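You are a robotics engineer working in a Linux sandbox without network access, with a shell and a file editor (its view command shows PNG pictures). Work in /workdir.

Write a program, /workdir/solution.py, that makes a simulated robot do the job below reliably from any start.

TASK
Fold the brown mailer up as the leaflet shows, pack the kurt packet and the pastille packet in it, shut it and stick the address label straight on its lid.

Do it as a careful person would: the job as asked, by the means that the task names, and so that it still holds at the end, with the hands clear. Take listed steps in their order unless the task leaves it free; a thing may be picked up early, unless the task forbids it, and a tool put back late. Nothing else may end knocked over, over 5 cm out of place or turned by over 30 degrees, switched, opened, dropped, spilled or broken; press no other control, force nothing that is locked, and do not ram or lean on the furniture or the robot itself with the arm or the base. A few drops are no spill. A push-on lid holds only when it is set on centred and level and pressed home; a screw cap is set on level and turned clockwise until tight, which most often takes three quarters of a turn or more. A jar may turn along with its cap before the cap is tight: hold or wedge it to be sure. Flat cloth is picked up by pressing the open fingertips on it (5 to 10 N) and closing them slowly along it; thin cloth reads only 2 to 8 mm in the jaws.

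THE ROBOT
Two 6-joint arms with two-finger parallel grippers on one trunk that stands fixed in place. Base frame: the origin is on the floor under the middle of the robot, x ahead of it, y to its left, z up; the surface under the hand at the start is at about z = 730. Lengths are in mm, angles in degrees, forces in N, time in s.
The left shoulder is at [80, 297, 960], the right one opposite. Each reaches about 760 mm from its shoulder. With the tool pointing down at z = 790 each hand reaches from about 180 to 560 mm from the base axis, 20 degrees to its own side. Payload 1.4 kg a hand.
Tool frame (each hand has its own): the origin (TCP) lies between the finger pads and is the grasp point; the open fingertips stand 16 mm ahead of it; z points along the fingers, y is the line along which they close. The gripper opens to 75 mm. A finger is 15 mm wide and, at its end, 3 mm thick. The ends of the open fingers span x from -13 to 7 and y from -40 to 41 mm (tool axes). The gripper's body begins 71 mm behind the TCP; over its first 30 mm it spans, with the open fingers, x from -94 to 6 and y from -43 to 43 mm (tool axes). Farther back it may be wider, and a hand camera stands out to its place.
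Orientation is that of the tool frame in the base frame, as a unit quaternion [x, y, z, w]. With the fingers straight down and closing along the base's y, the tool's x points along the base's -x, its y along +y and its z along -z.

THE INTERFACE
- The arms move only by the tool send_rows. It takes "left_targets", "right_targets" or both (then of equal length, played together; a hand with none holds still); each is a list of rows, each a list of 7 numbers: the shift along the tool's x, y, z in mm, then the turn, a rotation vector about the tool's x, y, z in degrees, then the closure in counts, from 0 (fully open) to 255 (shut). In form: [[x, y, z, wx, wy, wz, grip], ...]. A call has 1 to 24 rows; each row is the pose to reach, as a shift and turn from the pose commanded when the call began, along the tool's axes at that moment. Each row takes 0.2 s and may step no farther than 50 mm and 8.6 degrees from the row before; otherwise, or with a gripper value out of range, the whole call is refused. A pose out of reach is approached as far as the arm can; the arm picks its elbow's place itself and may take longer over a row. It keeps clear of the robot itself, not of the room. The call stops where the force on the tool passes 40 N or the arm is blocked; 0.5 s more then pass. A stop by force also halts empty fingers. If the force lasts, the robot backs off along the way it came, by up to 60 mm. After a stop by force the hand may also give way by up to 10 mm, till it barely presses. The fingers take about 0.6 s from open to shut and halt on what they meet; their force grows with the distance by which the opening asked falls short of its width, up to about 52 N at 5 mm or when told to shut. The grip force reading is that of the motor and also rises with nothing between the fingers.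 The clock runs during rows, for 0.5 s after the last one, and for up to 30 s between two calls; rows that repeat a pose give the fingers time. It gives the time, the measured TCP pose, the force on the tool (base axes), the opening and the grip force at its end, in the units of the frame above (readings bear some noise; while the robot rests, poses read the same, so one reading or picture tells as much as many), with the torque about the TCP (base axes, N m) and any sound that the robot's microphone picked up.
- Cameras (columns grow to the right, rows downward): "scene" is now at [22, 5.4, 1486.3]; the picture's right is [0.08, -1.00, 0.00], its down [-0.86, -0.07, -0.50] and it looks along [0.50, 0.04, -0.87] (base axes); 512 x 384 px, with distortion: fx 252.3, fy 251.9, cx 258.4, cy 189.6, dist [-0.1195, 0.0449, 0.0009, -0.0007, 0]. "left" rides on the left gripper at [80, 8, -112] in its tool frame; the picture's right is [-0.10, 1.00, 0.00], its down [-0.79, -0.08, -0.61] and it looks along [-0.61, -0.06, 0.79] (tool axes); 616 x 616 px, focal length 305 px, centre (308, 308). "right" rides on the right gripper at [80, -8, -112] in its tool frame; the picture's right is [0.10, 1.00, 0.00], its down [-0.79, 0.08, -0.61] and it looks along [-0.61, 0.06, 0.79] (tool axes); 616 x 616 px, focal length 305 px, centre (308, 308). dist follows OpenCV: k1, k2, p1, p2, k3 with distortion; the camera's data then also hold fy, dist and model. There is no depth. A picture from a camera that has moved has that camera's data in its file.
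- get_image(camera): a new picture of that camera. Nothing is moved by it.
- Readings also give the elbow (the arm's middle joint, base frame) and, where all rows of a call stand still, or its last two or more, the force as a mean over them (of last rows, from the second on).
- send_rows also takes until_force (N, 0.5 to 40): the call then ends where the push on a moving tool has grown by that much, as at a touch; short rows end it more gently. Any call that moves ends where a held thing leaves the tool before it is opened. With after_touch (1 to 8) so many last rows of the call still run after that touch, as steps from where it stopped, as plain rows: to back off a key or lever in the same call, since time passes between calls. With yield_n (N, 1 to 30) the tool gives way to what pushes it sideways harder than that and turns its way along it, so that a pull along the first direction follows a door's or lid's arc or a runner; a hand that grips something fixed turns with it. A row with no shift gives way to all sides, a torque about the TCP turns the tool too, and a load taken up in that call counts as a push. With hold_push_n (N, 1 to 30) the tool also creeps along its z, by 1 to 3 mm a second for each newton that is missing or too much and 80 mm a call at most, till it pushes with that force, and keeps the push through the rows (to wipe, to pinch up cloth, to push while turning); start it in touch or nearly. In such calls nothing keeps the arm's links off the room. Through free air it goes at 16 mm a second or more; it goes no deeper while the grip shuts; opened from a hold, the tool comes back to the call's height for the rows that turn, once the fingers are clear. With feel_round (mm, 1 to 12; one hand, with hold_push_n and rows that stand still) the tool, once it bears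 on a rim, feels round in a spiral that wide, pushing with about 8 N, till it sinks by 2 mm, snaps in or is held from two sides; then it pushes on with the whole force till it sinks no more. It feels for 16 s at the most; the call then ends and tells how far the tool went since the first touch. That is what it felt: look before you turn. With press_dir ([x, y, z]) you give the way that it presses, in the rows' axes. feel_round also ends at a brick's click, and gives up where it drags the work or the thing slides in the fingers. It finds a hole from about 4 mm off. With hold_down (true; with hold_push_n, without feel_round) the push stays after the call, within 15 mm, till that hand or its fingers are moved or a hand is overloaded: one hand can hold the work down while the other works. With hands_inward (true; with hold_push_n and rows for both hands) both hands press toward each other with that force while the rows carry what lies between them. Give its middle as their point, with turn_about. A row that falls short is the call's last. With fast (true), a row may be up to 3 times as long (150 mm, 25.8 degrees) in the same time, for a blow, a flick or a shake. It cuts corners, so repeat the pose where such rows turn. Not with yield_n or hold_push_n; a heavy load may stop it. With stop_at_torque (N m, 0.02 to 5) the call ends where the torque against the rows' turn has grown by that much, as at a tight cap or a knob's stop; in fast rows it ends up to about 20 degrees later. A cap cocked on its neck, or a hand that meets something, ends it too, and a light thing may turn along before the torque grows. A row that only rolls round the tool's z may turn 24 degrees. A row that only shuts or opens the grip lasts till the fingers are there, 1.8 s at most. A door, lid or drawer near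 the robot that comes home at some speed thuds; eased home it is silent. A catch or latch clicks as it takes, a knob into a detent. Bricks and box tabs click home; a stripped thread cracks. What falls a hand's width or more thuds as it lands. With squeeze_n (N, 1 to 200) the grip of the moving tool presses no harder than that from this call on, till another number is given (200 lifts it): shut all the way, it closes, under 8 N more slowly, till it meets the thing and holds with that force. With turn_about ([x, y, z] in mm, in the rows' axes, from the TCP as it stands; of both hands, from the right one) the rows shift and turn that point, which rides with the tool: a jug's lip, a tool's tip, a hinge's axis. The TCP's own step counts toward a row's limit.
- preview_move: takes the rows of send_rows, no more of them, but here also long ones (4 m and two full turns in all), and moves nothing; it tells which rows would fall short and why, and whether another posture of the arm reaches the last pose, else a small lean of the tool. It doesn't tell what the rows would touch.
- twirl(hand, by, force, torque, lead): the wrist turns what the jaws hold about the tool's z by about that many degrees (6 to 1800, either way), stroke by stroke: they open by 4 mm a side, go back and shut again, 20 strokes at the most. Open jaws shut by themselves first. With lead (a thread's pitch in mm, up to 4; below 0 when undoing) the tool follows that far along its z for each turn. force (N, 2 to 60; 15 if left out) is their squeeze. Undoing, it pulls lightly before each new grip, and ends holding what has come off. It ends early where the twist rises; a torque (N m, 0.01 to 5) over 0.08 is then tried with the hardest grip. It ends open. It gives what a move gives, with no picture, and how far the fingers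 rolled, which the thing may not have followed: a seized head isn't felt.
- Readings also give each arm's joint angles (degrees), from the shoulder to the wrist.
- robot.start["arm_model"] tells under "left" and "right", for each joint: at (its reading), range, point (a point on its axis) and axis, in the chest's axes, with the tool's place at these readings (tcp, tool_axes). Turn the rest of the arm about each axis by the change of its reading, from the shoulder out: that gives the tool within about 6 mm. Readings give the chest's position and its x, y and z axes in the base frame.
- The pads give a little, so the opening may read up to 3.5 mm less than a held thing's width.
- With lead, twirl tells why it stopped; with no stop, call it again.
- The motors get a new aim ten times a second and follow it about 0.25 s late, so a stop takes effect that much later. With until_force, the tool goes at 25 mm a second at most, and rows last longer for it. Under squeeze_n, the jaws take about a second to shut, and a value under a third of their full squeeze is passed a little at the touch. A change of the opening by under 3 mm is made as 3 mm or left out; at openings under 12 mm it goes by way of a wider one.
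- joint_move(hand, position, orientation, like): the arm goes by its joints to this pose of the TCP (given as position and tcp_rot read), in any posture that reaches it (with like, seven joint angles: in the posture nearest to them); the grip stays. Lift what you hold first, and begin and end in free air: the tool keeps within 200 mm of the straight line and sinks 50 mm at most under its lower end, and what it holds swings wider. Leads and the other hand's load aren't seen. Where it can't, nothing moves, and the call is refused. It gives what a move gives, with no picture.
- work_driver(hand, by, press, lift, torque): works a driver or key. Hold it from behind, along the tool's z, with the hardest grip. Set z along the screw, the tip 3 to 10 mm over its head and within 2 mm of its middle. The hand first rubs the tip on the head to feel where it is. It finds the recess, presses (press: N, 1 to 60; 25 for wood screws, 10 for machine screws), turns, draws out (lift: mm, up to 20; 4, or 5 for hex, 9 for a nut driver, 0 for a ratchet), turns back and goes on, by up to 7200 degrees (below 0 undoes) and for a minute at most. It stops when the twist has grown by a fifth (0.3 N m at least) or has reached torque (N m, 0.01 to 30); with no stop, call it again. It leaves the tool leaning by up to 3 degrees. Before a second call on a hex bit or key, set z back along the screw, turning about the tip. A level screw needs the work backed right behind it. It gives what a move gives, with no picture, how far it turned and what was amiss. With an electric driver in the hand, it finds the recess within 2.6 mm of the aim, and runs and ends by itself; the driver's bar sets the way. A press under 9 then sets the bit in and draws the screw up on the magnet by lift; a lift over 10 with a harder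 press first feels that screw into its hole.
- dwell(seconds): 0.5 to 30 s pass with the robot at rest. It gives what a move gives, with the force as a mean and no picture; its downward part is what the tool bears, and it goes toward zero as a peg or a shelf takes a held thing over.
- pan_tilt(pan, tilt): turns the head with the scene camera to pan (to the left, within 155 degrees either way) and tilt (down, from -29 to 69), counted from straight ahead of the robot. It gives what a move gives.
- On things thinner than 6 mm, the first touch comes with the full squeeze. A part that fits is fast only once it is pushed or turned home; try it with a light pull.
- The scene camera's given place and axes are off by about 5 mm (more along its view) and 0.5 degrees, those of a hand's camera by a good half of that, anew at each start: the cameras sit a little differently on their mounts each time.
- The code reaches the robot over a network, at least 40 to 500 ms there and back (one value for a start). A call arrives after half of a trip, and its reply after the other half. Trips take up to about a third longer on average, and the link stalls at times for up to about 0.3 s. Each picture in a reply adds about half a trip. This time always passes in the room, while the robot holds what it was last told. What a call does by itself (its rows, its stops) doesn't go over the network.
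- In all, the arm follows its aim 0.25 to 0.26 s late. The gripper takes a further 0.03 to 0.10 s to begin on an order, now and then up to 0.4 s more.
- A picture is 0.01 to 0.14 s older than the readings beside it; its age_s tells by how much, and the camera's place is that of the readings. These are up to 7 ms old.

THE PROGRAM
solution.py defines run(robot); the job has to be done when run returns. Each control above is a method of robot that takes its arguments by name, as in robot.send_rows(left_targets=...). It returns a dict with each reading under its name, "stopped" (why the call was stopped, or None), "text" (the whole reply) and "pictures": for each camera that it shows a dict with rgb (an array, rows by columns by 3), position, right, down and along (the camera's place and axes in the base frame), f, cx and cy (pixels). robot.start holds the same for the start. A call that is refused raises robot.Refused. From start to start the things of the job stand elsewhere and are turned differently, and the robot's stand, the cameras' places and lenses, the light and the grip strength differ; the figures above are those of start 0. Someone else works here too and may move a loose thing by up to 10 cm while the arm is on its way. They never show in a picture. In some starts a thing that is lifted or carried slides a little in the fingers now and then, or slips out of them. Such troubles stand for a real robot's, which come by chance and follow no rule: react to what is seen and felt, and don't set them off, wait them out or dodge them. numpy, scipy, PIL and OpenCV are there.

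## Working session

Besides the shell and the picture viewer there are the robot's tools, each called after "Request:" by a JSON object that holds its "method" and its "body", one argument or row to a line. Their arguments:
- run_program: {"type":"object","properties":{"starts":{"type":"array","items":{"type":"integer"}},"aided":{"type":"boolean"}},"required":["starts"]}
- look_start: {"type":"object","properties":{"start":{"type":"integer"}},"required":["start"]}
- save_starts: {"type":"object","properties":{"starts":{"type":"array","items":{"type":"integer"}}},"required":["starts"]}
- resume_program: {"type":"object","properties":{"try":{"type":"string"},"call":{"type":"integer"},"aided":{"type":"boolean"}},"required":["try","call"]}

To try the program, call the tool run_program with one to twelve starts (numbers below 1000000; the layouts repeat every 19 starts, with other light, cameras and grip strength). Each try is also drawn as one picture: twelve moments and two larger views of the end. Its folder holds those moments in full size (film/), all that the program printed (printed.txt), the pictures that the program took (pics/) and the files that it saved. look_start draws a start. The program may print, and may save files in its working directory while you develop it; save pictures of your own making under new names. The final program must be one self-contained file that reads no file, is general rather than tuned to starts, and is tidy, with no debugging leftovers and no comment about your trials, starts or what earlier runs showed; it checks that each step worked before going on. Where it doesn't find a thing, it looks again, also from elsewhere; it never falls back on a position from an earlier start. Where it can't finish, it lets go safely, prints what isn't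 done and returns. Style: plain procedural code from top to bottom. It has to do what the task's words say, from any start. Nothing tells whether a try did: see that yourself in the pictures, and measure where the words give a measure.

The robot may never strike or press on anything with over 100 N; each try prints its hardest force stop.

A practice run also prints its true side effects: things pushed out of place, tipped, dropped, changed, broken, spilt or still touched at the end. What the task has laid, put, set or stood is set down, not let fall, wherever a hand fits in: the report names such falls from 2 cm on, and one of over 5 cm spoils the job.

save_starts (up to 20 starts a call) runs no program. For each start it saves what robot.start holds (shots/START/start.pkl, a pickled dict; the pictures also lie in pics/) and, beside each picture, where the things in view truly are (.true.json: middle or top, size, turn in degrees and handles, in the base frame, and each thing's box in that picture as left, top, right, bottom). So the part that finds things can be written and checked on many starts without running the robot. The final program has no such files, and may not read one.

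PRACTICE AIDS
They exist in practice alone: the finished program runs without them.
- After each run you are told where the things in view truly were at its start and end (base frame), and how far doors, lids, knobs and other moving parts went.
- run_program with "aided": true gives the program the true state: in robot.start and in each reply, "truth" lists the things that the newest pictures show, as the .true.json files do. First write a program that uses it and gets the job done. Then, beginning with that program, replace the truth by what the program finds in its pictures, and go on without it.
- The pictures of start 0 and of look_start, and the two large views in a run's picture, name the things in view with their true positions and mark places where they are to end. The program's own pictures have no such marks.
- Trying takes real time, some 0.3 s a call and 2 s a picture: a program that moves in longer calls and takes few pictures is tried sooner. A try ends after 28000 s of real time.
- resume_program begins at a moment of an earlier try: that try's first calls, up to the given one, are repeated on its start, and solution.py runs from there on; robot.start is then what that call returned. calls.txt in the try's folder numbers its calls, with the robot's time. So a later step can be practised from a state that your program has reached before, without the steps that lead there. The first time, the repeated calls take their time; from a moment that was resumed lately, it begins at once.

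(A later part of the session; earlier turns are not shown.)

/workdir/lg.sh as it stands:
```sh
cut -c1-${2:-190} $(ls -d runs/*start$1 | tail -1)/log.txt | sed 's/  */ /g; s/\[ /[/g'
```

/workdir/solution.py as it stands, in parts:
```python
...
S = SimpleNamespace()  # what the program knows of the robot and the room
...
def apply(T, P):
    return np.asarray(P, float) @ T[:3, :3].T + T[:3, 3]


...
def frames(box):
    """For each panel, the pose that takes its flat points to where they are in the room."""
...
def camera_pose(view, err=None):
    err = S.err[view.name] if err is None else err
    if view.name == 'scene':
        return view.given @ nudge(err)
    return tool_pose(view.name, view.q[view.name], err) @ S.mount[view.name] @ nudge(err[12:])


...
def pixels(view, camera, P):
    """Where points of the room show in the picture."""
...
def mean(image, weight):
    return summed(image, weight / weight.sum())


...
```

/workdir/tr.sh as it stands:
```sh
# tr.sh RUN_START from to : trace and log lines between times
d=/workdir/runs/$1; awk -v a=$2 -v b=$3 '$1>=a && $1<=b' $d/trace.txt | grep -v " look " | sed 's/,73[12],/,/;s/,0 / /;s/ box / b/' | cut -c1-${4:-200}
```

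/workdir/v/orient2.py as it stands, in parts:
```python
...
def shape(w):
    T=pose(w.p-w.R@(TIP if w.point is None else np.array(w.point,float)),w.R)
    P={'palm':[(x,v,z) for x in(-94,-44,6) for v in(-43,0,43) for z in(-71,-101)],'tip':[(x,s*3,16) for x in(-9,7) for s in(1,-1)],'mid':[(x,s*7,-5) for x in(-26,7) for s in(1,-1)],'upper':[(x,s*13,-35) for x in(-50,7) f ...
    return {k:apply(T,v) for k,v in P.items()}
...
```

```bash
cd /workdir; sh tr.sh 074_start271 681 786 165; sh lg.sh 271 200 | grep -v "beyond reach" | sed -n '/CHECKPOINT pack/,$p' | grep -E "LOOK|FAILED|done|square|most" | head -10
```

```text
686.1 fold_wings L -180,70,157 o0,0,2 f1,-13,-2 w50 R 185,68,158 o1,0,3 f3,-17,-3 w49 b468,39,-91 
688.6 fold_wings L -118,73,141 o7,2,-4 f2,15,1 w2 R 124,69,148 o-5,-1,2 f3,-10 w1 b466,39,-91,0 lid-2 wL-1
692.6 fold_wings L -85,37,141 o-2,-1,-5 f-7,-8,-2 w2 R 86,30,150 o0,1,4 f7,-8,2 w1 b461,37,-88,1 tR91 tuck-3 wL91 wR96
695.4 fold_wings L -84,-8,99 o-1,0,-1 f1,2,6 w2 R 83,-19,105 o-2,-1,5 f0,-1,10 w2 b463,39,-88 lid42 wL90 wR97
698.4 bend_tuck R 153,-50,156 o-4,5,8 f-6,4,-3 w24 L -87,-8,98 o-1,0,-1 f3,-1,9 w2 b460,41,-90 lid41 tuck-2 wL87 wR87
701.6 take_tuck R 131,-45,194 o-2,-1,-1 f-1,-6,4 w70 b460,41,-90 
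704.3 take_tuck R 61,-39,179 o-5,-3,-4 f2,-4,2 w2 b463,43,-89 F90
706.9 bend_tuck L -149,-49,153 o0,1,5 f4,3,-2 w24 R 63,-35,181 o-5,-2,-2 f2,-5,5 w2 b462,44,-90 lid40 tuck0
714.2 bend_tuck R 133,-60,179 o1,0,1 f-3,5,-6 w44 b465,40,-91 tuck20 wL88
720.5 slide_between L -142,-37,48 o-1,-5 f1,1,4 w0 R 146,-33,44 o1,-2,-5 f1,1,3 w0 b465,40,-91,0 lid41
724.5 slide_between L -141,-26,50 o1,5,1 f1,-1,-6 w0 R 145,-33,49 o1,3 f-3,7,-4 w0 b452,55,-88,0 wL87
726.6 slide_between L -200,-31,150 o-1,0 f2,-10,-1 w0 R 202,-38,150 o1,0,0 f1,-11,-2 w0 b452,55,-88,0 
731.6 backed R 0,-98,209 o-4,-2,1 f8,-9,-3 w0 L -130,86,98 o0,0,1 f2,-13 w0 b452,55,-88,0 B91
734.2 backed L -3,74,41 o-1,1,-3 f0,6,-2 w0 R 0,-66,187 o-2,0,2 f8,-11,-3 w0 b449,53,-88 lid37
739.0 backed R -4,-69,151 o-6,4,6 f7,-10,-1 w0 L -2,75,41 o0,2,-4 f0,7,-2 w0 b449,53,-88 lid24 tuck69 wL80 wR79
741.3 backed R 2,-101,184 o0,-1,1 f-5,7 w0 L -134,90,92 o-2,1,-5 f0,-1,-5 w0 b449,53,-88,0 tuck62
747.5 backed R 18,-22,240 o-1,1,-3 f-10,10,5 w43 L -130,85,92 o0,-1,-5 f-3,13,-1 w0 b449,53,-88 
750.1 backed L 2,74,49 o2,2,4 f0,2,4 w0 R 5,-4,196 o0,1,3 f-2,0,4 w48 b449,53,-88 
752.7 backed R 6,-3,141 o1,19,10 f-1,2,5 w52 L 2,73,46 o1,0,1 f-2,-2,4 w0 b448,53,-87 iL96 lid25 tL83 wL81
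754.7 backed R 2,0,138 o-3,29,43 f0,2,11 w48 L 1,74,45 o1,0,1 f0,1,3 w0 b447,53,-88 iL89 lid28 tL90 tR92 tuck72 wL82 wR81
756.6 backed R 4,-21,106 o-2,13,31 f2,-6,15 w48 L 1,82,45 o1,9 f-1,2,3 w0 b448,54,737,-89,5 B89 lid58 tR95 tuck57 wL88 wR88
759.1 backed R 2,17,123 o-11,34,34 f-3,6,4 w63 L 2,77,43 o-1,6,-2 f0,2,2 w0 b450,60,-91 B91 iR86 lid35 tR94 tuck64 wL86 wR85
761.4 backed STOP R 8,25,156 o0,0 f0,-1,0 w61 L -66,108,67 o0,0,0 f0,0,0 w0 b425,60,-89,0 lid24 tuck57 wL79 wR79
763.8 recover L -130,112,129 o-3,6,-1 f1,-1,-4 w19 R 32,27,155 o0,2,-1 f-8,8,1 w69 b425,59,-90 wL80
772.5 slide_between L 53,-113,44 o4,0,-4 f0,1,4 w0 R 34,176,46 o-1,3,-2 f-2,1,5 w51 b438,85,778,177,47 B89 lid-37 tuck119 wL49 wR53
776.5 slide_between L 29,-108,51 o-6,0,2 f1,1,-5 w0 R 32,175,51 o1,-3,2 f-7,-4,-5 w51 b451,88,785,180,57 B90 lid-22 tuck113
778.7 slide_between L 14,-281,148 o2,0,-2 f9,2,-1 w0 R 23,113,158 o-17,-5,8 f8,-1 w50 b451,-26,741,-175,5 B89 lid-37 tuck82
783.5 recover L 25,-307,149 o1,1,-1 f9,2,-2 w19 R 41,142,149 o-1,0,-1 f-9,0 w20 b455,-28,-177,0 B89 lid-37 tuck23
 most 54 76
 LOOK 22 t715 share 0.91 x 459(465) y 40(40) yaw -90(-91) left wing 83(88) right wing 89(87) lid 44(41) tuck 18(20)
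 square up {'x': np.float64(458.5598640374456), 'y': np.float64(39.88715867567891), 'yaw': np.float64(-89.89725366156762)} [443. 55. -88.]
 LOOK 23 t728 share 0.92 x 445(452) y 55(55) yaw -88(-88)
 done t739.0 B90.9 lid23.8 tuck68.6 wL80.0 wR78.8 box [449. 53. -88.] 731.0 0 r[-4 -74 151] off[-6 4 6] rot[2 1 0] f[7 -10 -1] w0.0/0.0 g42 dq [0.2 -0.6 -0.2 -1.4 0.2 0.1]
 LOOK 24 t742 share 0.79 x 444(449) y 52(53) yaw -87(-88) lid 25(24) tuck 60(62)
 done t759.1 B90.6 lid35.3 tuck64.1 wL86.1 wR85.3 box [450. 60. -91.] 731.0 0 r[0 11 123] off[-12 34 34] rot[9 3 -1] f[-4 6 4] w63.4/62.0 g13 dq [-0.2 -1.5 -0.6 -5.9 5.2 -1.3]
 FAILED an arm met something
 LOOK 25 t767 share 0.69 x 420(425) y 58(59) yaw -89(-90) lid 26(24) tuck 55(57)
 FAILED {'lid': 26}
```

```bash
cd /workdir; for s in 251 253 254 255 256 258 259 271; do echo "== $s"; sh lg.sh $s 125 | grep -v "beyond reach" | sed -n '/CHECKPOINT pack/,/CHECKPOINT shut/p' | grep -E "LOOK|FAILED|done|most" | head -9 | sed 's/share [0-9.]* //; s/left wing.*right wing [0-9()]* //; s/731.0 0 //; s/B9[0-9.]* //' | cut -c1-105; done
```

```text
== 251
 most 56 74
 LOOK 20 t553 x 466(461) y 37(38) yaw -90(-90) lid 43(40) tuck 19(20)
 LOOK 21 t565 x 447(442) y 53(55) yaw -88(-88)
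 done t576.4 lid32.9 tuck59.6 wL85.7 wR84.5 box [446. 54. -87.] r[-1 -69 150] off[-4 4 3] rot[2 1 0] f[
 LOOK 22 t580 x 451(446) y 52(54) yaw -87(-86) lid 32(30) tuck 55(58)
 done t596.1 lid77.2 tuck99.8 wL88.7 wR88.7 box [446. 54. -86.] r[3 -11 84] off[-1 1 -5] rot[1 0 0] f[
 LOOK 23 t600 x 452(446) y 52(54) yaw -86(-86) lid 78(77) tuck 96(100)
 LOOK 24 t612 x 451(451) y 53(53) yaw -86(-86) lid 87(91) tuck 96(89)
== 253
 LOOK 19 t641 x 467(472) y 37(44) yaw -88(-88)
 most 52 72
 LOOK 20 t678 x 470(477) y 39(46) yaw -88(-88) lid 46(43) tuck 18(18)
 LOOK 21 t692 x 445(454) y 53(60) yaw -88(-88)
 done t704.9 lid27.3 tuck69.0 wL81.2 wR80.3 box [455. 59. -87.] r[3 -83 145] off[-4 4 5] rot[2 1 0] f[
 LOOK 22 t709 x 447(455) y 52(59) yaw -87(-87) lid 28(27) tuck 58(60)
 done t726.6 lid36.5 tuck84.8 wL86.2 wR85.8 box [466. 67. -89.] r[4 2 132] off[-12 38 42] rot[11 3 
 FAILED an arm met something
 LOOK 23 t735 x 423(431) y 55(62) yaw -89(-88) lid 24(22) tuck 59(62)
== 254
 most 44 66
 LOOK 21 t503 x 475(474) y 42(46) yaw -89(-89) lid 48(45) tuck 12(13)
 LOOK 22 t514 x 446(445) y 53(57) yaw -88(-88)
 done t524.2 lid49.3 tuck46.9 wL88.0 wR88.0 box [456. 56. -85.] r[-1 -90 139] off[-2 1 4] rot[0 0 0] f[
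 LOOK 23 t527 x 456(454) y 53(57) yaw -85(-84) lid 51(49) tuck 46(47)
 done t540.5 lid78.4 tuck99.3 wL88.8 wR88.7 box [457. 57. -84.] r[2 -17 84] off[-3 1 -5] rot[1 0 0] f[
 LOOK 24 t544 x 459(457) y 54(57) yaw -85(-84) lid 80(78) tuck 95(99)
 LOOK 25 t555 x 458(458) y 54(54) yaw -84(-84) lid 87(91) tuck 95(89)
== 255
 most 50 72
 LOOK 18 t539 x 463(461) y 37(41) yaw -89(-89) lid 45(42) tuck 15(16)
 LOOK 19 t551 x 445(444) y 54(58) yaw -88(-88)
 done t561.6 lid37.9 tuck55.3 wL86.9 wR86.9 box [449. 57. -86.] r[-1 -77 146] off[-4 3 4] rot[2 1 0] f[
 LOOK 20 t565 x 451(449) y 53(57) yaw -86(-86) lid 39(38) tuck 53(55)
 done t580.0 lid78.5 tuck99.2 wL88.8 wR88.7 box [447. 55. -85.] r[3 -16 83] off[-1 -4 -7] rot[0 0 0] f[
 LOOK 21 t583 x 449(447) y 53(55) yaw -85(-85) lid 80(78) tuck 98(99)
 LOOK 22 t596 x 450(450) y 53(53) yaw -85(-85) lid 98(91) tuck 89(89)
== 256
 most 54 74
 LOOK 20 t496 x 469(470) y 38(38) yaw -91(-91) lid 43(40) tuck 18(19)
 LOOK 21 t508 x 445(445) y 54(54) yaw -86(-86)
 done t517.6 lid31.8 tuck62.8 wL84.8 wR84.1 box [447. 54. -86.] r[1 -71 153] off[-2 5 6] rot[2 1 0] f[
 LOOK 22 t521 x 446(447) y 53(54) yaw -86(-86) lid 32(30) tuck 56(58)
 done t532.7 lid77.6 tuck99.8 wL88.7 wR88.7 box [446. 53. -86.] r[3 -16 84] off[1 0 -5] rot[1 0 0] f[
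 LOOK 23 t536 x 445(446) y 53(53) yaw -86(-86) lid 79(78) tuck 82(100)
 LOOK 24 t547 x 446(446) y 54(54) yaw -86(-86) lid 108(91) tuck 73(89)
== 258
 most 48 72
 LOOK 17 t501 x 465(464) y 36(43) yaw -89(-88) lid 46(42) tuck 13(14)
 LOOK 18 t513 x 445(442) y 54(61) yaw -87(-87)
 done t524.0 lid43.3 tuck50.7 wL87.7 wR87.6 box [451. 59. -84.] r[0 -80 144] off[-3 4 4] rot[2 1 0] f[
 LOOK 19 t527 x 452(450) y 53(59) yaw -84(-83) lid 45(43) tuck 48(50)
 done t541.7 lid77.7 tuck99.6 wL88.7 wR88.7 box [449. 59. -83.] r[6 -13 83] off[-2 1 -6] rot[0 0 0] f[
 LOOK 20 t545 x 451(449) y 52(59) yaw -84(-83) lid 79(78) tuck 98(100)
 LOOK 21 t558 x 452(452) y 54(54) yaw -84(-84) lid 99(91) tuck 78(89)
== 259
 most 48 68
 LOOK 21 t541 x 462(459) y 43(39) yaw -91(-91) lid 44(40) tuck 13(15)
 LOOK 22 t552 x 447(443) y 53(49) yaw -87(-87)
 done t562.7 lid40.5 tuck54.5 wL87.4 wR87.2 box [451. 48. -85.] r[-8 -74 150] off[-3 4 5] rot[2 1 0] f[
 LOOK 23 t566 x 453(450) y 53(48) yaw -85(-85) lid 42(40) tuck 58(54)
 done t581.9 lid79.2 tuck98.8 wL88.8 wR88.8 box [449. 47. -85.] r[-4 -15 83] off[0 -4 -6] rot[0 0 0] f[
 LOOK 24 t585 x 452(449) y 50(47) yaw -84(-85) lid 81(79) tuck 96(99)
 LOOK 25 t597 x 452(452) y 50(50) yaw -85(-85) lid 84(83) tuck 96(96)
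== 271
 most 54 76
 LOOK 22 t715 x 459(465) y 40(40) yaw -90(-91) lid 44(41) tuck 18(20)
 LOOK 23 t728 x 445(452) y 55(55) yaw -88(-88)
 done t739.0 lid23.8 tuck68.6 wL80.0 wR78.8 box [449. 53. -88.] r[-4 -74 151] off[-6 4 6] rot[2 1 0] f[
 LOOK 24 t742 x 444(449) y 52(53) yaw -87(-88) lid 25(24) tuck 60(62)
 done t759.1 lid35.3 tuck64.1 wL86.1 wR85.3 box [450. 60. -91.] r[0 11 123] off[-12 34 34] rot[9 3 
 FAILED an arm met something
 LOOK 25 t767 x 420(425) y 58(59) yaw -89(-90) lid 26(24) tuck 55(57)
 FAILED {'lid': 26}
```

```bash
cd /workdir; diff v/src_074/h_pack.py <(cat v/src_071/h_pack.py 2>/dev/null) | grep -A3 -B3 "slope" | head -30; ls v | head -40; for d in runs/071_start*; do grep -E "^ +done" $d/log.txt | head -1 | sed 's/  */ /g; s/731.0 0 //; s/B9[0-9.]* //' | cut -c1-105; done; sh tr.sh 074_start262 300 395 165;  sh lg.sh 262 200 | grep -v "beyond reach" | sed -n '/CHECKPOINT back/,$p' | head -20
```

```text
>     move({'left': [behind_lid(clear=gap) for gap in (50, 35, 20, 10, 4, 0)], 'right': approach});S.trace=3*(start_no()%2);S.both=1
>     move({'right': ways, 'left': [behind_lid(max(0, 0.85 * w.force @ along(0, 1, 0))) for w in ways]});S.trace=0;both('done');S.both=0
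171c171
<         slope = np.interp(S.box['lid'] + tuck, (105, 130, 165), (42, 35, 20))
---
>         slope = np.interp(S.box['lid'] + tuck, (105, 130, 165), (42, 35, 10))
184c184
<     """One finger keeps the tuck bent under while the other lowers the lid, till the tuck is behind the front wall."""
---
a.jpg
a.png
acc.py
b.png
ba1.py
ba2.py
ba3.py
ba4.py
ba5.py
ba_190.pkl
ba_191.pkl
ba_196.pkl
ba_197.pkl
ba_198.pkl
ba_199.pkl
ba_203.pkl
ba_204.pkl
ba_205.pkl
ba_207.pkl
c.png
cal1.py
cal16.pkl
cal16.png
cal2.py
cal3.py
cal35.pkl
cal35.png
cal54.pkl
cal54.png
caltest.py
caltest2.py
cam1.py
col.py
d1.py
d2.py
dry.py
f_drag_040.py
flex.py
fr.py
g_fold_040.py
 done t551.7 lid41.3 tuck62.1 wL87.4 wR87.3 box [446. 56. -86.] r[ -2 -74 144] off[-4 5 4] rot[2 1 0] f[ 
 done t551.0 lid33.2 tuck64.6 wL86.1 wR84.9 box [443. 57. -87.] r[ 0 -69 150] off[-4 4 5] rot[1 1 0] f[ 6
 done t540.0 lid36.3 tuck60.9 wL86.3 wR86.2 box [455. 54. -86.] r[ -1 -80 147] off[-3 4 5] rot[1 1 0] f[ 
 done t542.5 lid30.6 tuck65.5 wL84.3 wR83.8 box [445. 52. -86.] r[ -3 -69 155] off[-3 4 4] rot[1 1 0] f[ 
 done t624.6 lid30.3 tuck64.3 wL84.6 wR83.4 box [446. 53. -86.] r[ -1 -69 155] off[-3 3 4] rot[1 1 0] f[ 
 done t542.6 lid40.4 tuck63.4 wL87.3 wR87.2 box [444. 53. -87.] r[ -5 -76 140] off[-4 4 4] rot[2 1 0] f[ 
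 done t525.7 lid29.7 tuck62.7 wL83.5 wR83.1 box [453. 51. -87.] r[ -1 -73 152] off[-2 4 4] rot[1 1 0] f[ 
303.3 raise_back L 7,297,152 o10,7,2 f-5,-5,2 w0 R -4,-20,4 o-2,-2,-2 f-4,-1,19 w0 b410,-23,-6 B47 lid0 tuck-1
305.0 raise_back R 9,-12,108 o10,6,13 f-1,-1,-2 w0 b410,-23,-6 
311.4 carry_round R -184,-508,255 o-2,-1 f-3,5,-4 w0 L -43,-40,129 o-7,1,-1 f-6,8,-2 w0 b410,-23,-6,0 
313.1 take_front L -63,-75,82 o-7,2,-4 f0,-1,1 w70 b410,-23,-6 
315.4 take_front L -59,-60,41 o0,0 f6,-8,-1 w2 b413,-28,735,-6,3 B44 F92
319.6 slide_to L -61,-63,43 o-4,0,2 f-1,-7,1 w2 b429,54,737,-89,4 B46 F91 oL1
321.6 slide_to L -91,-61,100 o1,6,3 f0,0,-3 w50 b429,54,-89 B45 F68
324.4 slide_to L -202,-29,151 o-1,-1,1 f0,-9,-1 w50 R 192,-34,149 o-6,-3,-1 f1,-6 w0 b429,54,-89,0 
329.0 recover L -228,-28,151 o-2,0,1 f1,-8,-1 w58 R 221,-32,148 o-3,-2,-2 f-1,9,-1 w20 b429,54,-89 
331.5 overview L -464,-255,254 o-1,2,-1 f6,-4,-5 w58 R 554,-264,257 o-3,-2,2 f-6,-4,-4 w20 b429,54,-89 
336.2 take_front L 49,58,47 o17,11,-31 f-1,1,2 w70 b429,54,-89 
338.7 take_front L 41,46,5 o0,-4,-34 f1,3 w0 b427,53,-89,0 B41 lid1 oL0 oR1
340.4 take_front L 49,60,37 o14,15,-48 f0,0,-2 w30 b426,53,-89 B40 oR0
342.3 take_front L 38,63,37 o12,9,-40 f-1,-1,2 w70 b426,53,-89 
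344.9 take_front L 49,60,16 o8,0,-23 f-2,-1,2 w0 b414,48,-85 B38 F67 oR1
346.6 take_front L 51,66,38 o17,12,-47 f3,4,-3 w30 b414,48,-85 
349.6 recover L 60,80,86 o37,32,-42 f7,7,-1 w38 R 555,-291,254 o-3,-3,-1 f-5,-1,-4 w28 b414,48,-85 
355.8 recover L 58,91,124 o46,51,-43 f3,4,-2 w45 R 581,-291,256 o-1,-2,1 f-7,-3,-5 w36 b414,48,-85 
359.4 overview L -485,-208,255 o0,0 f5,-4,-5 w45 R 534,-285,258 o1,0,3 f4,1,4 w36 b414,48,-85,0 
364.1 take_front L 54,62,41 o21,9,-39 f1,1,1 w70 b414,48,-85 
366.4 take_front L 52,50,7 o9,-2,-32 f3,4,1 w0 b414,48,-85 B37 lid2
368.4 take_front L 55,56,38 o18,10,-48 f2,3,-3 w30 b414,48,-85 
370.3 take_front L 50,70,38 o22,13,-40 f0,0,2 w70 b414,48,-85 
372.8 take_front L 53,86,12 o10,0,-27 f4,4,2 w0 b379,42,757,-83,23 B36 lid5 oR2
374.5 take_front L 53,82,37 o21,8,-49 f5,5,-2 w30 b385,35,754,-81,20 lid1 oR1
377.0 recover L 66,99,82 o45,30,-47 f6,5,-2 w38 R 529,-297,254 o1,-2,-1 f-6,-2,-4 w43 b385,35,754,-81,20 
383.6 recover L 65,109,119 o57,46,-47 f2,3,-4 w45 R 552,-300,252 o-1,-2,-3 f-7,-2,-5 w52 b385,35,754,-81,20 
384.9 overview STOP L -16,85,209 o0,0 f4,5,2 w45 R 504,-291,256 o0,0,0 f4,1,4 w52 b385,35,754,-81,20 
386.8 recover L -45,82,205 o-4,-6,-3 f8,9,4 w54 R 526,-296,255 o-2,-2,-1 f-5,-2,-6 w60 b385,35,754,-81,20 
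392.3 carry_round STOP R 500,-291,257 o0,0 f5,1,3 w60 L 31,-266,216 o0,0,0 f-4,-1,-1 w54 b385,35,754,-81,20 
CHECKPOINT back 306.1
 {F68, B47}
 LOOK 16 t326 share 0.42 x 429(429) y 49(54) yaw -89(-89) front 66(66) back 45(45)
 LOOK 17 t332 share 0.46 x 429(429) y 49(54) yaw 91(-89) front 67(67) back 54(54)
 LOOK 18 t351 share 0.37 x 416(414) y 41(48) yaw -85(-85) front 66(67) back 41(38)
 LOOK 19 t359 share 0.63 x 415(414) y 43(48) yaw 95(-85) front 63(63) back 61(61)
 LOOK 20 t378 share 0.13 x 432(385) y 64(35) yaw 102(-81) front 62(67) back 54(36)
 TEXT 384.9 ['left hand out of reach, approached as far as the arm can: row 3 (row 3: joint 4, 6 at its end (1 is at the shoulder); short by 11.0 mm and 2.0 degrees)']
 FAILED stage an arm met something on its way
 TEXT 392.3 ['left hand out of reach, approached as far as the arm can: row 14 (row 14: joint 4, 6 at its end (1 is at the shoulder); short by 14.0 mm and 2.0 degrees)']
GAVE UP an arm met something on its way 392.3 None
```

```bash
cd /workdir; cat src/c_see.py; sed -n '/^def find_mailer/,/^def rest/p' src/d_calib.py; grep -h LOOK runs/074_start262/log.txt | cut -c1-60 | head -17; cd runs/074_start262; python3 -c "
import cv2,numpy as np
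a=cv2.imread('look16.jpg');b=cv2.imread('look17.jpg');c=cv2.imread('look15.jpg');cv2.imwrite('/tmp/a.jpg',np.vstack([a,np.hstack([b,c[:,:800]])]))"
```

```text
# ---------------------------------------------------------------- pictures

def given_pose(picture):
    U, _, V = np.linalg.svd(np.column_stack([picture[k] for k in ('right', 'down', 'along')]))
    return pose(picture['position'], U @ V)


def camera_pose(view, err=None):
    err = S.err[view.name] if err is None else err
    if view.name == 'scene':
        return view.given @ nudge(err)
    return tool_pose(view.name, view.q[view.name], err) @ S.mount[view.name] @ nudge(err[12:])


def pivot_of(view):
    """The point about which this camera's errors turn it."""
    return (view.given if view.name == 'scene' else tool_pose(view.name, view.q[view.name]))[:3, 3]


def pixels(view, camera, P):
    """Where points of the room show in the picture."""
    D = (P - camera[:3, 3]) @ camera[:3, :3]
    depth = np.maximum(D[..., 2], 5)
    x, y = D[..., 0] / depth, D[..., 1] / depth
    if view.dist is not None:
        k1, k2, p1, p2, _ = view.dist
        r2 = np.minimum(x * x + y * y, 2)
        grow = 1 + k1 * r2 + k2 * r2 * r2
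        x, y = x * grow + 2 * p1 * x * y + p2 * (r2 + 2 * x * x), y * grow + p1 * (r2 + 2 * y * y) + 2 * p2 * x * y
    return np.stack([x, y], -1) * view.focal + view.centre


def sample(image, uv):
    return map_coordinates(image, [uv[..., 1], uv[..., 0]], order=1, mode='constant', cval=np.nan)


def make_view(name, picture, q, openings):
    rgb = picture['rgb']
    soft = cv2.GaussianBlur(rgb.astype(np.float32), (0, 0), 0.5 if name == 'scene' else 0.8) + 4
    view = SimpleNamespace(name=name, rgb=rgb, q=q, given=given_pose(picture), dist=picture.get('dist'),
                           focal=vec(picture['f'], picture.get('fy', picture['f'])),
                           centre=vec(picture['cx'], picture['cy']) - 0.5,
                           red=np.log(soft[..., 0] / soft[..., 2]), light=np.log(soft.mean(2)))
    hidden, camera = np.zeros(rgb.shape[:2], np.uint8), camera_pose(view)
    for h in SIDE:
        B = balls(h, q[h], openings[h])[:10 if h == name else None]
        if name == 'scene':
            B = np.vstack([B, np.linspace(B[-4], B[-5], 9), np.linspace(B[-4], np.r_[shoulder(h), 50], 9)])
        depth = (B[:, :3] - camera[:3, 3]) @ camera[:3, 2]
        for uv, r, d in zip(pixels(view, camera, B[:, :3]), B[:, 3], depth):
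            if d > r:
                cv2.circle(hidden, tuple(np.rint(uv).astype(int).tolist()), int(view.focal[0] * r / d) + 1, 1, -1)
    view.hidden = hidden > 0
    return view


def take_view(name):
    picture, q = get_picture(name), {h: true_joints(h) for h in SIDE}
    if name in SIDE:
        q[name] += plain_joints(name, given_pose(picture) @ inverse(S.mount[name])) - joints(name)
    return make_view(name, picture, q, {h: width(h) for h in SIDE})


def silhouette(view, camera, box, shrink=1):
    mask = np.zeros([n // shrink for n in view.red.shape], np.uint8)
    for T, slab in zip(frames(box).values(), SLABS):
        uv = (pixels(view, camera, apply(T, slab)) + 0.5) / shrink - 0.5
        for face in np.rint(uv.clip(-4000, 4000) * 16).astype(np.int32):
            cv2.fillPoly(mask, [face], 1, shift=4)
    return mask


def sort_pixels(view, camera, box):
    """Marks each pixel as card (1), not card (-1) or unknown (0), by the colours round the mailer's likely place."""
    grow = 25 if view.name == 'scene' else 91
    inside = silhouette(view, camera, box)
    near = cv2.dilate(inside, np.ones((grow, grow), np.uint8)).astype(bool) & ~view.hidden
    view.kind, view.shrink = np.zeros(view.red.shape, np.float32), 1 if view.name == 'scene' else 4
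    if near.any():
        near &= view.light > np.percentile(view.light[near], 90) - 1.8
    if min((near & (inside == k)).sum() for k in (0, 1)) > 200:
        low, high = np.percentile(view.red[near & (inside == 0)], 20), np.percentile(view.red[near & (inside == 1)], 65)
        for _ in range(4):
            card = view.red > (low + high) / 2
            low, high = (np.median(np.r_[view.red[near & part], low]) for part in (~card, card))
        if high - low > 0.2:
            dark = view.light < np.median(view.light[near & card]) - np.where(card, 1.6, 0.4)
            view.kind[:] = np.where(card, 1, -1) * ~(view.hidden | dark | (view.red > high + 0.55))
    view.coarse = cv2.resize(view.kind, [n // view.shrink for n in view.kind.shape[::-1]], interpolation=cv2.INTER_AREA)


def find_edges(view, camera, box, reach):
    """Pairs points of the mailer's outline with edges between card and not card, within reach pixels."""
    panel, P = np.tile(EDGE_PANEL, 2), np.vstack([EDGE_POINT, EDGE_POINT + CARD * UP])
    world = placed(box, panel, P)
    uv = pixels(view, camera, world)
    tangent = pixels(view, camera, placed(box, panel, P + np.tile(EDGE_WAY, (2, 1)))) - uv
    normal = tangent[:, ::-1] * [1, -1] / (np.linalg.norm(tangent, axis=1)[:, None] + 1e-9)
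    mask = silhouette(view, camera, box).astype(np.float32)
    inside = np.nan_to_num(sample(mask, uv - 2.5 * normal) - sample(mask, uv + 2.5 * normal))
    normal *= np.sign(inside)[:, None]
    outermost = ((uv - np.roll(uv, len(EDGE_PANEL), 0)) * normal).sum(1) >= 0
    keep = (abs(inside) > 0.9) & outermost & (sample(mask, uv + 5 * normal) < 0.1) & ((world - camera[:3, 3]) @ camera[:3, 2] > 30)
    panel, P, uv, normal = panel[keep], P[keep], uv[keep], normal[keep]
    steps = np.arange(-reach - 3, reach + 3.1, 0.5)
    line = uv[:, None] + steps[None, :, None] * normal[:, None]
    red, kind = sample(view.red, line), np.nan_to_num(sample(view.kind, line))
    fall = np.nan_to_num(red[:, 4:-8] - red[:, 8:-4])
    usable = (kind[:, :-12] > 0.5) & (kind[:, 12:] < -0.5)
    best, i = (fall * usable * (1 - 0.3 * abs(steps[6:-6]) / reach)).argmax(1), np.arange(len(uv))
    found = usable[i, best] & (fall[i, best] > 0.1) & (best > 0) & (best < fall.shape[1] - 1)
    best = best.clip(1, fall.shape[1] - 2)
    a, b, c = (fall[i, best + k] for k in (-1, 0, 1))
    offset = steps[best + 6] + (0.25 * (a - c) / np.minimum(a - 2 * b + c, -1e-6)).clip(-0.5, 0.5)
    return SimpleNamespace(view=view, panel=panel[found], P=P[found], normal=normal[found],
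                           uv=(uv + normal * offset[:, None])[found], expected=panel[(kind != 0).all(1) | found])


def misses(edges, camera, box):
    return ((pixels(edges.view, camera, placed(box, edges.panel, edges.P)) - edges.uv) * edges.normal).sum(1)


def coverage(views, cameras, box):
    """Pixels of card within the mailer's outline, less those that aren't card."""
    return sum(v.coarse[silhouette(v, c, box, v.shrink) > 0].sum() for v, c in zip(views, cameras))


def fit_from(views, start, spread):
    """The state near this one that suits the pictures best, the share of its outline that is seen, and its coverage."""
    cameras, pivots, names, box = [camera_pose(v) for v in views], [pivot_of(v) for v in views], list(spread), start

    def merit(trial):
        return coverage(views, cameras, trial) - 6 * sum(((trial[n] - start[n]) / spread[n]) ** 2 for n in names)

    for scale in (2.0, 1.0, 0.4):
        for n in names:
            if spread[n] * scale > 1.5:
                box = max(({**box, n: box[n] + d} for d in np.linspace(-1, 1, 9) * spread[n] * scale), key=merit)
    x, prior = (np.r_[[state[n] for n in names], np.zeros(6 * len(views))] for state in (box, start))
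    slack = np.r_[[2 * spread[n] for n in names], np.repeat([(0.003, 0.05) if v.name == 'scene' else (0.15, 0.9) for v in views], 3)]

    def state(x):
        nudges = x[len(names):].reshape(-1, 6)
        return {**start, **dict(zip(names, x))}, [nudge(d, p) @ c for d, p, c in zip(nudges, pivots, cameras)]

    def residuals(x):
        trial, eyes = state(x)
        return np.concatenate([misses(e, c, trial) for e, c in zip(found, eyes)] + [(x - prior) / slack])

    for reach in (9, 5, 3):
        box, eyes = state(x)
        found = [find_edges(v, c, box, min(reach, 5) if v.name == 'scene' else reach) for v, c in zip(views, eyes)]
        x = robust_fit(residuals, x, (reach / 3, reach / 4), plain=len(x))
    x[:len(names)] = prior[:len(names)] + np.clip(x - prior, -1.5 * slack, 1.5 * slack)[:len(names)]
    box, eyes = state(x)
    share = (abs(residuals(x)[:-len(x)]) < 2).sum() / max(30, sum(len(e.expected) for e in found))
    return box, share, coverage(views, eyes, box)


def fit_mailer(views, guesses, spread):
    """The best fit to the pictures from any of these states; spread tells how far each free value may be off."""
    for view in views:
        sort_pixels(view, camera_pose(view), guesses[0])
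    fits = [fit_from(views, guess, spread) for guess in guesses];S.fits=fits
    return max(fits, key=lambda fit: fit[2] * (1 + fit[1] / 4))[:2]
def find_mailer(view, like):
    """Slides and turns the shape of a mailer folded like this over the brown parts of the table; None if it fits nowhere."""
    cell, half, eye = 5.0, 85, camera_pose(view)[:3, 3]
    xs, ys = np.arange(-200, 1100, cell), np.arange(-850, 850, cell)
    red = from_above(view, view.red, TABLE + CARD, xs, ys)
    bare = np.nanpercentile(red[(xs > 270) & (xs < 680)][:, abs(ys) < 450], 30)
    brown = np.nan_to_num(np.where(np.isnan(red), np.nan, np.where(red > bare + 0.28, 1, -1))).astype(np.float32)
    best = (0.55, None)
    for yaw in np.arange(-180, 180, 4.0):
        shape = np.zeros((2 * half + 1,) * 2, np.uint8)
        for T, slab in zip(frames({**like, 'yaw': yaw}).values(), SLABS):
            rays = apply(T, slab[1]) - eye
            shadow = eye + rays * (TABLE + CARD - eye[2]) / rays[:, 2:] - (like['x'], like['y'], 0)
            cv2.fillPoly(shape, [np.rint(shadow[:, 1::-1] / cell + half).astype(np.int32)], 1)
        rim = cv2.dilate(shape, np.ones((9, 9), np.uint8)) - shape
        score = cv2.matchTemplate(brown, (shape / shape.sum() - rim / rim.sum()).astype(np.float32) / 2, cv2.TM_CCORR)
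        i, j = np.unravel_index(score.argmax(), score.shape)
        if score[i, j] > best[0]:
            best = (score[i, j], {**like, 'x': xs[i + half], 'y': ys[j + half], 'yaw': yaw})
    return best[1] and fit_mailer([view], [best[1]], {'x': 6, 'y': 6, 'yaw': 3})[0]


def turned_to_fit(view, box):
    """The pose of a hand's camera, which may be several degrees off, turned so that it sees the flat blank where it is."""
    camera, pivot = camera_pose(view), pivot_of(view)
    sort_pixels(view, camera, box)
    kind = np.pad(cv2.GaussianBlur(view.kind, (0, 0), 3), 1)
    panel, P, out = EDGE_PANEL[::3], EDGE_POINT[::3], np.cross(EDGE_WAY[::3], UP) * 5
    turns = np.array(np.meshgrid(*[np.arange(-7.5, 8, 1.25)] * 3)).reshape(3, -1).T
    Rs = Rot.from_rotvec(turns, degrees=True).as_matrix()
    sides = []
    for s in (1, -1):
        uv = pixels(view, camera, (placed(box, panel, P + s * out) - pivot) @ Rs + pivot)
        u, v = np.moveaxis(np.rint(uv).clip(-1, len(view.kind)).astype(int) + 1, -1, 0)
        sides.append(kind[v, u])
    score = np.minimum(np.maximum(*sides), -np.minimum(*sides)).clip(0).sum(1)
    return nudge(np.r_[turns[score.argmax()], 0, 0, 0], pivot) @ camera


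def sighting(view, box, camera, reaches):
    """The camera's pose in the flat blank's axes as one picture tells it, and how firmly; None if too little of it fits."""
    pivot = pivot_of(view)
    sort_pixels(view, camera, box)
    for reach in reaches:
        edges = find_edges(view, camera, box, reach)
        fit = least_squares(lambda x: np.r_[misses(edges, nudge(x, pivot) @ camera, box), x * 0.05], np.zeros(6),
                            loss='cauchy', f_scale=reach / 6, max_nfev=12)
        camera = nudge(fit.x, pivot) @ camera
    miss = misses(edges, camera, box)
    good = abs(miss) < 1.5
    if good.sum() < max(40, 0.6 * len(edges.expected)):
        return None
    J = np.column_stack([(misses(edges, camera @ nudge(d), box) - miss) / 0.01 for d in 0.01 * np.eye(6)])[good]
    noise = np.repeat([0.01, 0.1] if view.name == 'scene' else [0.08, 0.3], 3)
    weight = np.linalg.cholesky(np.linalg.inv(2.25 * np.linalg.inv(J.T @ J + 1e-6 * np.eye(6)) + np.diag(noise ** 2))).T
    return SimpleNamespace(view=view, camera=inverse(frames(box)['base']) @ camera, weight=weight)


def finger_ends(views):
    """Where the ends of the open fingers show in a hand's pictures: the tops of two dark wedges."""
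    found = []
    for u, v in np.rint(pixels(views[0], S.mount[views[0].name], FINGER_ENDS)).astype(int):
        patch = np.exp(np.max([view.light[v - 24:v + 24, u - 24:u + 24] for view in views], 0))
        patch = cv2.resize(patch, None, fx=4, fy=4, interpolation=cv2.INTER_CUBIC)
        dark = patch < (np.percentile(patch[-40:], 10) + np.percentile(patch[:60], 30)) / 2
        _, labels, stats, _ = cv2.connectedComponentsWithStats(dark.astype(np.uint8))
        rows, columns = np.nonzero(labels == 1 + stats[1:, 4].argmax())
        found.append((u - 24.5 + (columns[rows <= rows.min() + 4].mean() + 0.5) / 4, v - 24.5 + rows.min() / 4))
    return np.array(found)


def calibrate():
    """Finds the errors of both arms and of the three cameras, and the blank's places, from all sightings."""
    spread = np.r_[ARM_SPREAD, ARM_SPREAD, SCENE_SPREAD]
    lenses = {s.view.name: s.view for s in S.rounds[0].sightings}

    def errors(x):
        return {'left': x[:18], 'right': x[18:36], 'scene': x[36:42]}

    def residuals(x):
        err, parts = errors(x), []
        for taken, place in zip(S.rounds, x[42:].reshape(-1, 3)):
            base = pose([*place[:2], TABLE], rz(place[2]))
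            for s in taken.sightings:
                D = inverse(camera_pose(s.view, err[s.view.name])) @ base @ s.camera
                parts.append(s.weight @ np.r_[turn_of(D[:3, :3]), D[:3, 3]])
        parts += [2 * (pixels(lenses[h], S.mount[h] @ nudge(err[h][12:]), FINGER_ENDS) - S.ends[h]).ravel() for h in SIDE]
        return np.concatenate(parts + [x[:42] / spread])

    x = np.r_[S.err['left'], S.err['right'], S.err['scene'], np.ravel([r.place for r in S.rounds])]
    x = robust_fit(residuals, x, (200, 30, 8, 3, 2), plain=8 + 42)
    S.err = errors(x)
    for taken, place in zip(S.rounds, x[42:].reshape(-1, 3)):
        taken.place = place
    S.box = flat_blank(*x[-3:]);say('  calibrated',[len(r.sightings) for r in S.rounds],np.percentile(abs(residuals(x)),[50,90,99]))


def rest(h):
  LOOK 1 t74 share 0.98 x 354(355) y -2(2) yaw 154(155)
  LOOK 2 t86 share 0.96 x 314(315) y 63(67) yaw 181(-178)
  LOOK 3 t97 share 0.99 x 291(292) y 119(124) yaw 205(-154)
  LOOK 4 t108 share 0.17 x 288(288) y 106(141) yaw 227(-138)
  LOOK 5 t115 share 1.00 x 289(288) y 138(141) yaw -138(-138
  LOOK 6 t126 share 0.97 x 246(247) y 86(90) yaw -104(-104)
  LOOK 7 t135 share 0.95 x 251(251) y 63(66) yaw -83(-82)
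  LOOK 8 t147 share 0.99 x 355(356) y -22(-18) yaw -23(-22)
  LOOK 9 t157 share 0.99 x 390(391) y -26(-22) yaw -11(-11)
  LOOK 10 t167 share 0.99 x 405(406) y -30(-26) yaw -6(-5)
  LOOK 11 t223 share 0.99 x 405(406) y -30(-26) yaw -6(-5) b
  LOOK 12 t250 share 0.95 x 405(406) y -31(-26) yaw -6(-5) b
  LOOK 13 t275 share 0.93 x 407(408) y -32(-27) yaw -5(-5) f
  LOOK 14 t292 share 0.91 x 408(410) y -28(-23) yaw -6(-6) b
  LOOK 15 t306 share 0.91 x 408(410) y -28(-23) yaw -6(-6) b
  LOOK 16 t326 share 0.42 x 429(429) y 49(54) yaw -89(-89) f
  LOOK 17 t332 share 0.46 x 429(429) y 49(54) yaw 91(-89) fr
```

View /tmp/a.jpg

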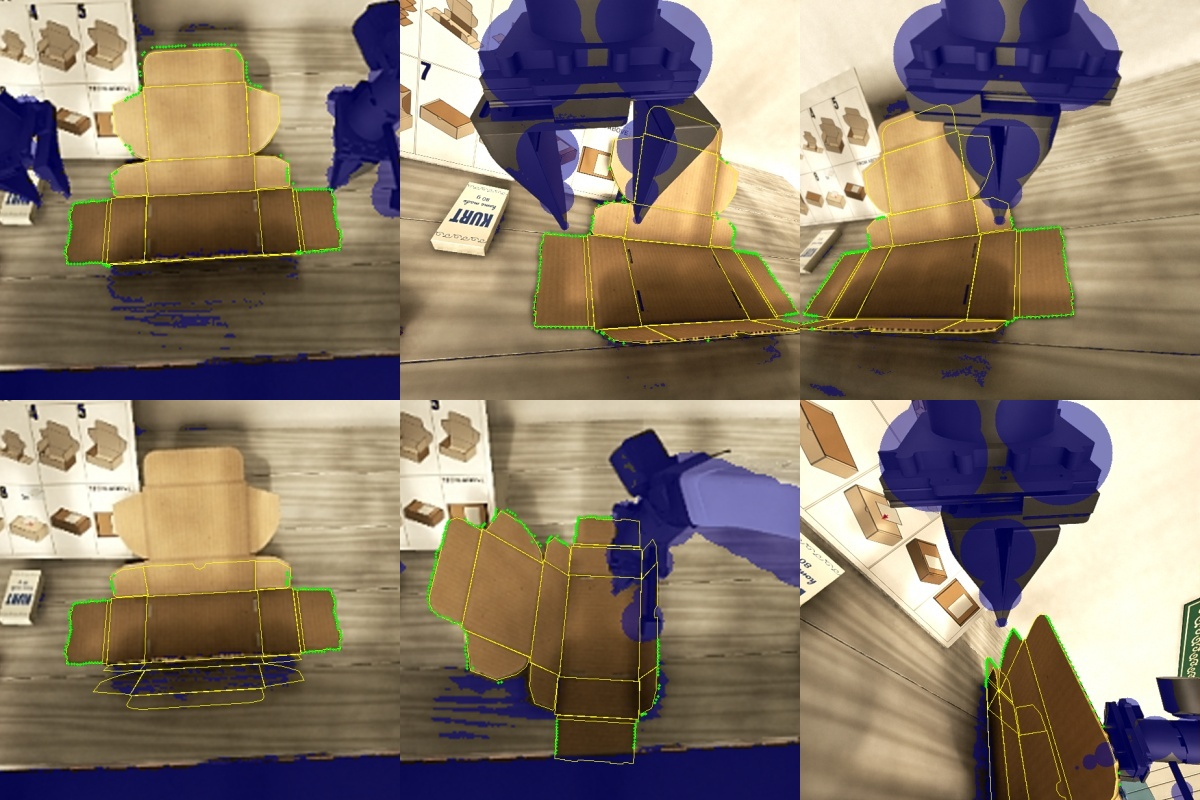

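```bash
cd /workdir; cat v/load.py; cat > /tmp/c.py <<'E'
import sys;sys.path.insert(0,'/workdir');sys.path.insert(0,'/workdir/v')
import pickle,numpy as np,cv2,os
os.chdir('/tmp')
import solution as M
from solution import *
def load(f):
    V,S.err,S.mount,box,t,spread=pickle.load(open(f,'rb'))
    for v in V:
        soft=cv2.GaussianBlur(v.rgb.astype(np.float32),(0,0),0.5 if v.name=='scene' else 0.8)+4
        v.red=np.log(soft[...,0]/soft[...,2]);v.light=np.log(soft.mean(2))
    return V,box,t,spread
if __name__=='__main__':
  for f in('074_start262/look16','074_start251/look13','074_start259/look13','074_start256/look13'):
    V,box,t,spread=load('/workdir/runs/'+f+'.pkl');print(f,{k:round(v) for k,v in box.items() if abs(v)>3})
    for v in V:
        c=camera_pose(v);out=[]
        for n,p in(('base',(0,0,3)),('right outer',(130,0,3)),('back',(0,95,3)),('lid',(0,190,3)),('lid',(-60,230,3)),('tuck',(0,280,3)),('right wing',(120,200,3)),('base',(200,130,0)),('base',(150,-130,0)),('base',(0,330,0))):
            uv=pixels(v,c,apply(frames(box)[n],np.array([p],float)));u,w=np.rint(uv[0]).astype(int)
            if 0<=u<v.rgb.shape[1] and 0<=w<v.rgb.shape[0]: out.append('%s %.2f %s'%(n[:5] if p[2] else 'TAB',v.red[w,u],','.join(map(str,v.rgb[w,u]))))
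        print(' ',v.name,' | '.join(out))
E
python3 /tmp/c.py
```

```text
import os,glob,sys;os.chdir('/workdir')
for _f in sorted(glob.glob('src/[a-y]_*.py'))+['src/dev.py']: exec(compile(open(_f).read(),_f,'exec'))
say=print
074_start262/look16 {'front': 66, 'back': 45, 'x': 429, 'y': 49, 'yaw': -89}
  scene base 0.93 105,74,39 | right 0.90 111,79,43 | back 0.69 189,148,93 | lid 0.65 199,161,102 | lid 0.64 200,160,103 | tuck 0.63 205,166,107 | right 0.50 227,196,136 | TAB 0.32 183,166,132 | TAB 0.49 82,70,49 | TAB 0.67 193,153,96
  left base 0.98 117,81,42 | right 0.96 116,81,42 | back 0.72 218,166,104 | lid 0.63 241,194,126 | lid 0.42 56,48,35 | tuck 0.26 99,88,76 | right 0.53 254,219,149 | TAB 0.62 244,198,129 | TAB 0.41 70,59,45
  right base 0.98 104,72,37 | right 0.96 103,71,36 | back 0.71 195,149,93 | lid 0.64 216,173,111 | lid 0.65 217,173,113 | tuck 0.63 219,178,114 | right 0.23 99,89,78 | TAB 0.32 193,174,140 | TAB 0.52 89,74,52 | TAB 0.24 97,87,75
074_start251/look13 {'front': 53, 'back': 33, 'left front ear': 85, 'left back ear': 87, 'right front ear': 87, 'right back ear': 87, 'right outer': 40, 'x': 430, 'y': -33, 'yaw': -88}
  scene base 0.91 127,84,49 | right 0.96 110,74,39 | back 0.86 150,104,61 | lid 0.84 160,112,67 | lid 0.84 156,109,65 | tuck 0.82 161,113,68 | right 0.81 171,121,74 | TAB 0.42 179,148,117 | TAB 0.52 156,125,91 | TAB 0.83 157,111,66
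  left base 0.81 128,91,55 | right 0.81 118,85,50 | back 0.77 142,104,64 | lid 0.73 155,117,73 | lid 0.55 45,34,23 | tuck 0.69 177,136,88 | right 0.73 155,116,72 | TAB 0.93 84,57,31 | TAB 0.41 147,128,97 | TAB 0.22 44,39,34
  right base 0.73 141,105,68 | right 0.70 129,98,62 | back 0.73 149,109,69 | lid 0.64 172,134,91 | lid 0.64 173,134,90 | tuck 0.65 182,143,93 | right 0.13 41,41,35 | TAB 0.27 185,171,141 | TAB 0.10 43,40,38
074_start259/look13 {'front': 67, 'back': 40, 'right front ear': 87, 'right back ear': 87, 'right outer': 39, 'x': 434, 'y': 11, 'yaw': -89}
  scene base 0.90 101,71,39 | right 0.96 85,60,30 | back 0.70 137,103,66 | lid 0.70 178,136,86 | lid 0.68 183,142,91 | tuck 0.72 161,124,76 | right 0.56 228,190,128 | TAB 0.41 133,114,87 | TAB 0.35 119,106,83 | TAB 0.78 150,111,65
  left base 0.81 111,81,48 | right 0.94 79,54,27 | back 0.72 135,103,64 | lid 0.24 68,61,52 | lid 0.43 46,37,29 | tuck 0.18 15,13,10 | right 0.60 224,182,122 | TAB 0.78 206,154,93 | TAB 0.36 114,100,79 | TAB 0.70 172,130,81
  right base 0.89 118,86,48 | right 0.91 98,68,37 | back 0.75 143,104,64 | lid 0.74 170,127,78 | lid 0.71 212,164,102 | tuck 0.24 85,76,66 | right 0.56 255,211,144 | TAB 0.43 125,108,79 | TAB 0.40 124,108,81 | TAB 0.48 32,28,18
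074_start256/look13 {'front': 53, 'back': 32, 'lid': 4, 'left front ear': 86, 'left back ear': 87, 'right front ear': 87, 'right back ear': 87, 'right outer': 38, 'x': 436, 'y': -28, 'yaw': -89}
  scene base 0.76 127,93,58 | right 0.75 110,80,50 | back 0.66 150,113,76 | lid 0.61 167,130,89 | lid 0.62 163,126,86 | tuck 0.60 172,135,93 | right 0.58 177,140,97 | TAB 0.34 153,135,107 | TAB 0.39 120,103,80 | TAB 0.59 172,136,95
  left base 0.80 128,92,56 | right 0.79 100,72,43 | back 0.68 153,113,75 | lid 0.63 157,120,82 | lid 0.09 54,50,49 | tuck 0.62 161,125,84 | right 0.59 167,131,92 | TAB 0.89 78,53,29 | TAB 0.42 122,103,79 | TAB 0.08 53,52,48
  right base 0.78 147,106,65 | right 0.73 127,94,61 | back 0.66 175,132,89 | lid 0.61 191,149,102 | lid 0.60 187,145,100 | tuck 0.60 190,149,102 | right 0.05 68,66,65 | TAB 0.34 167,146,117 | TAB 0.41 71,55,40
```

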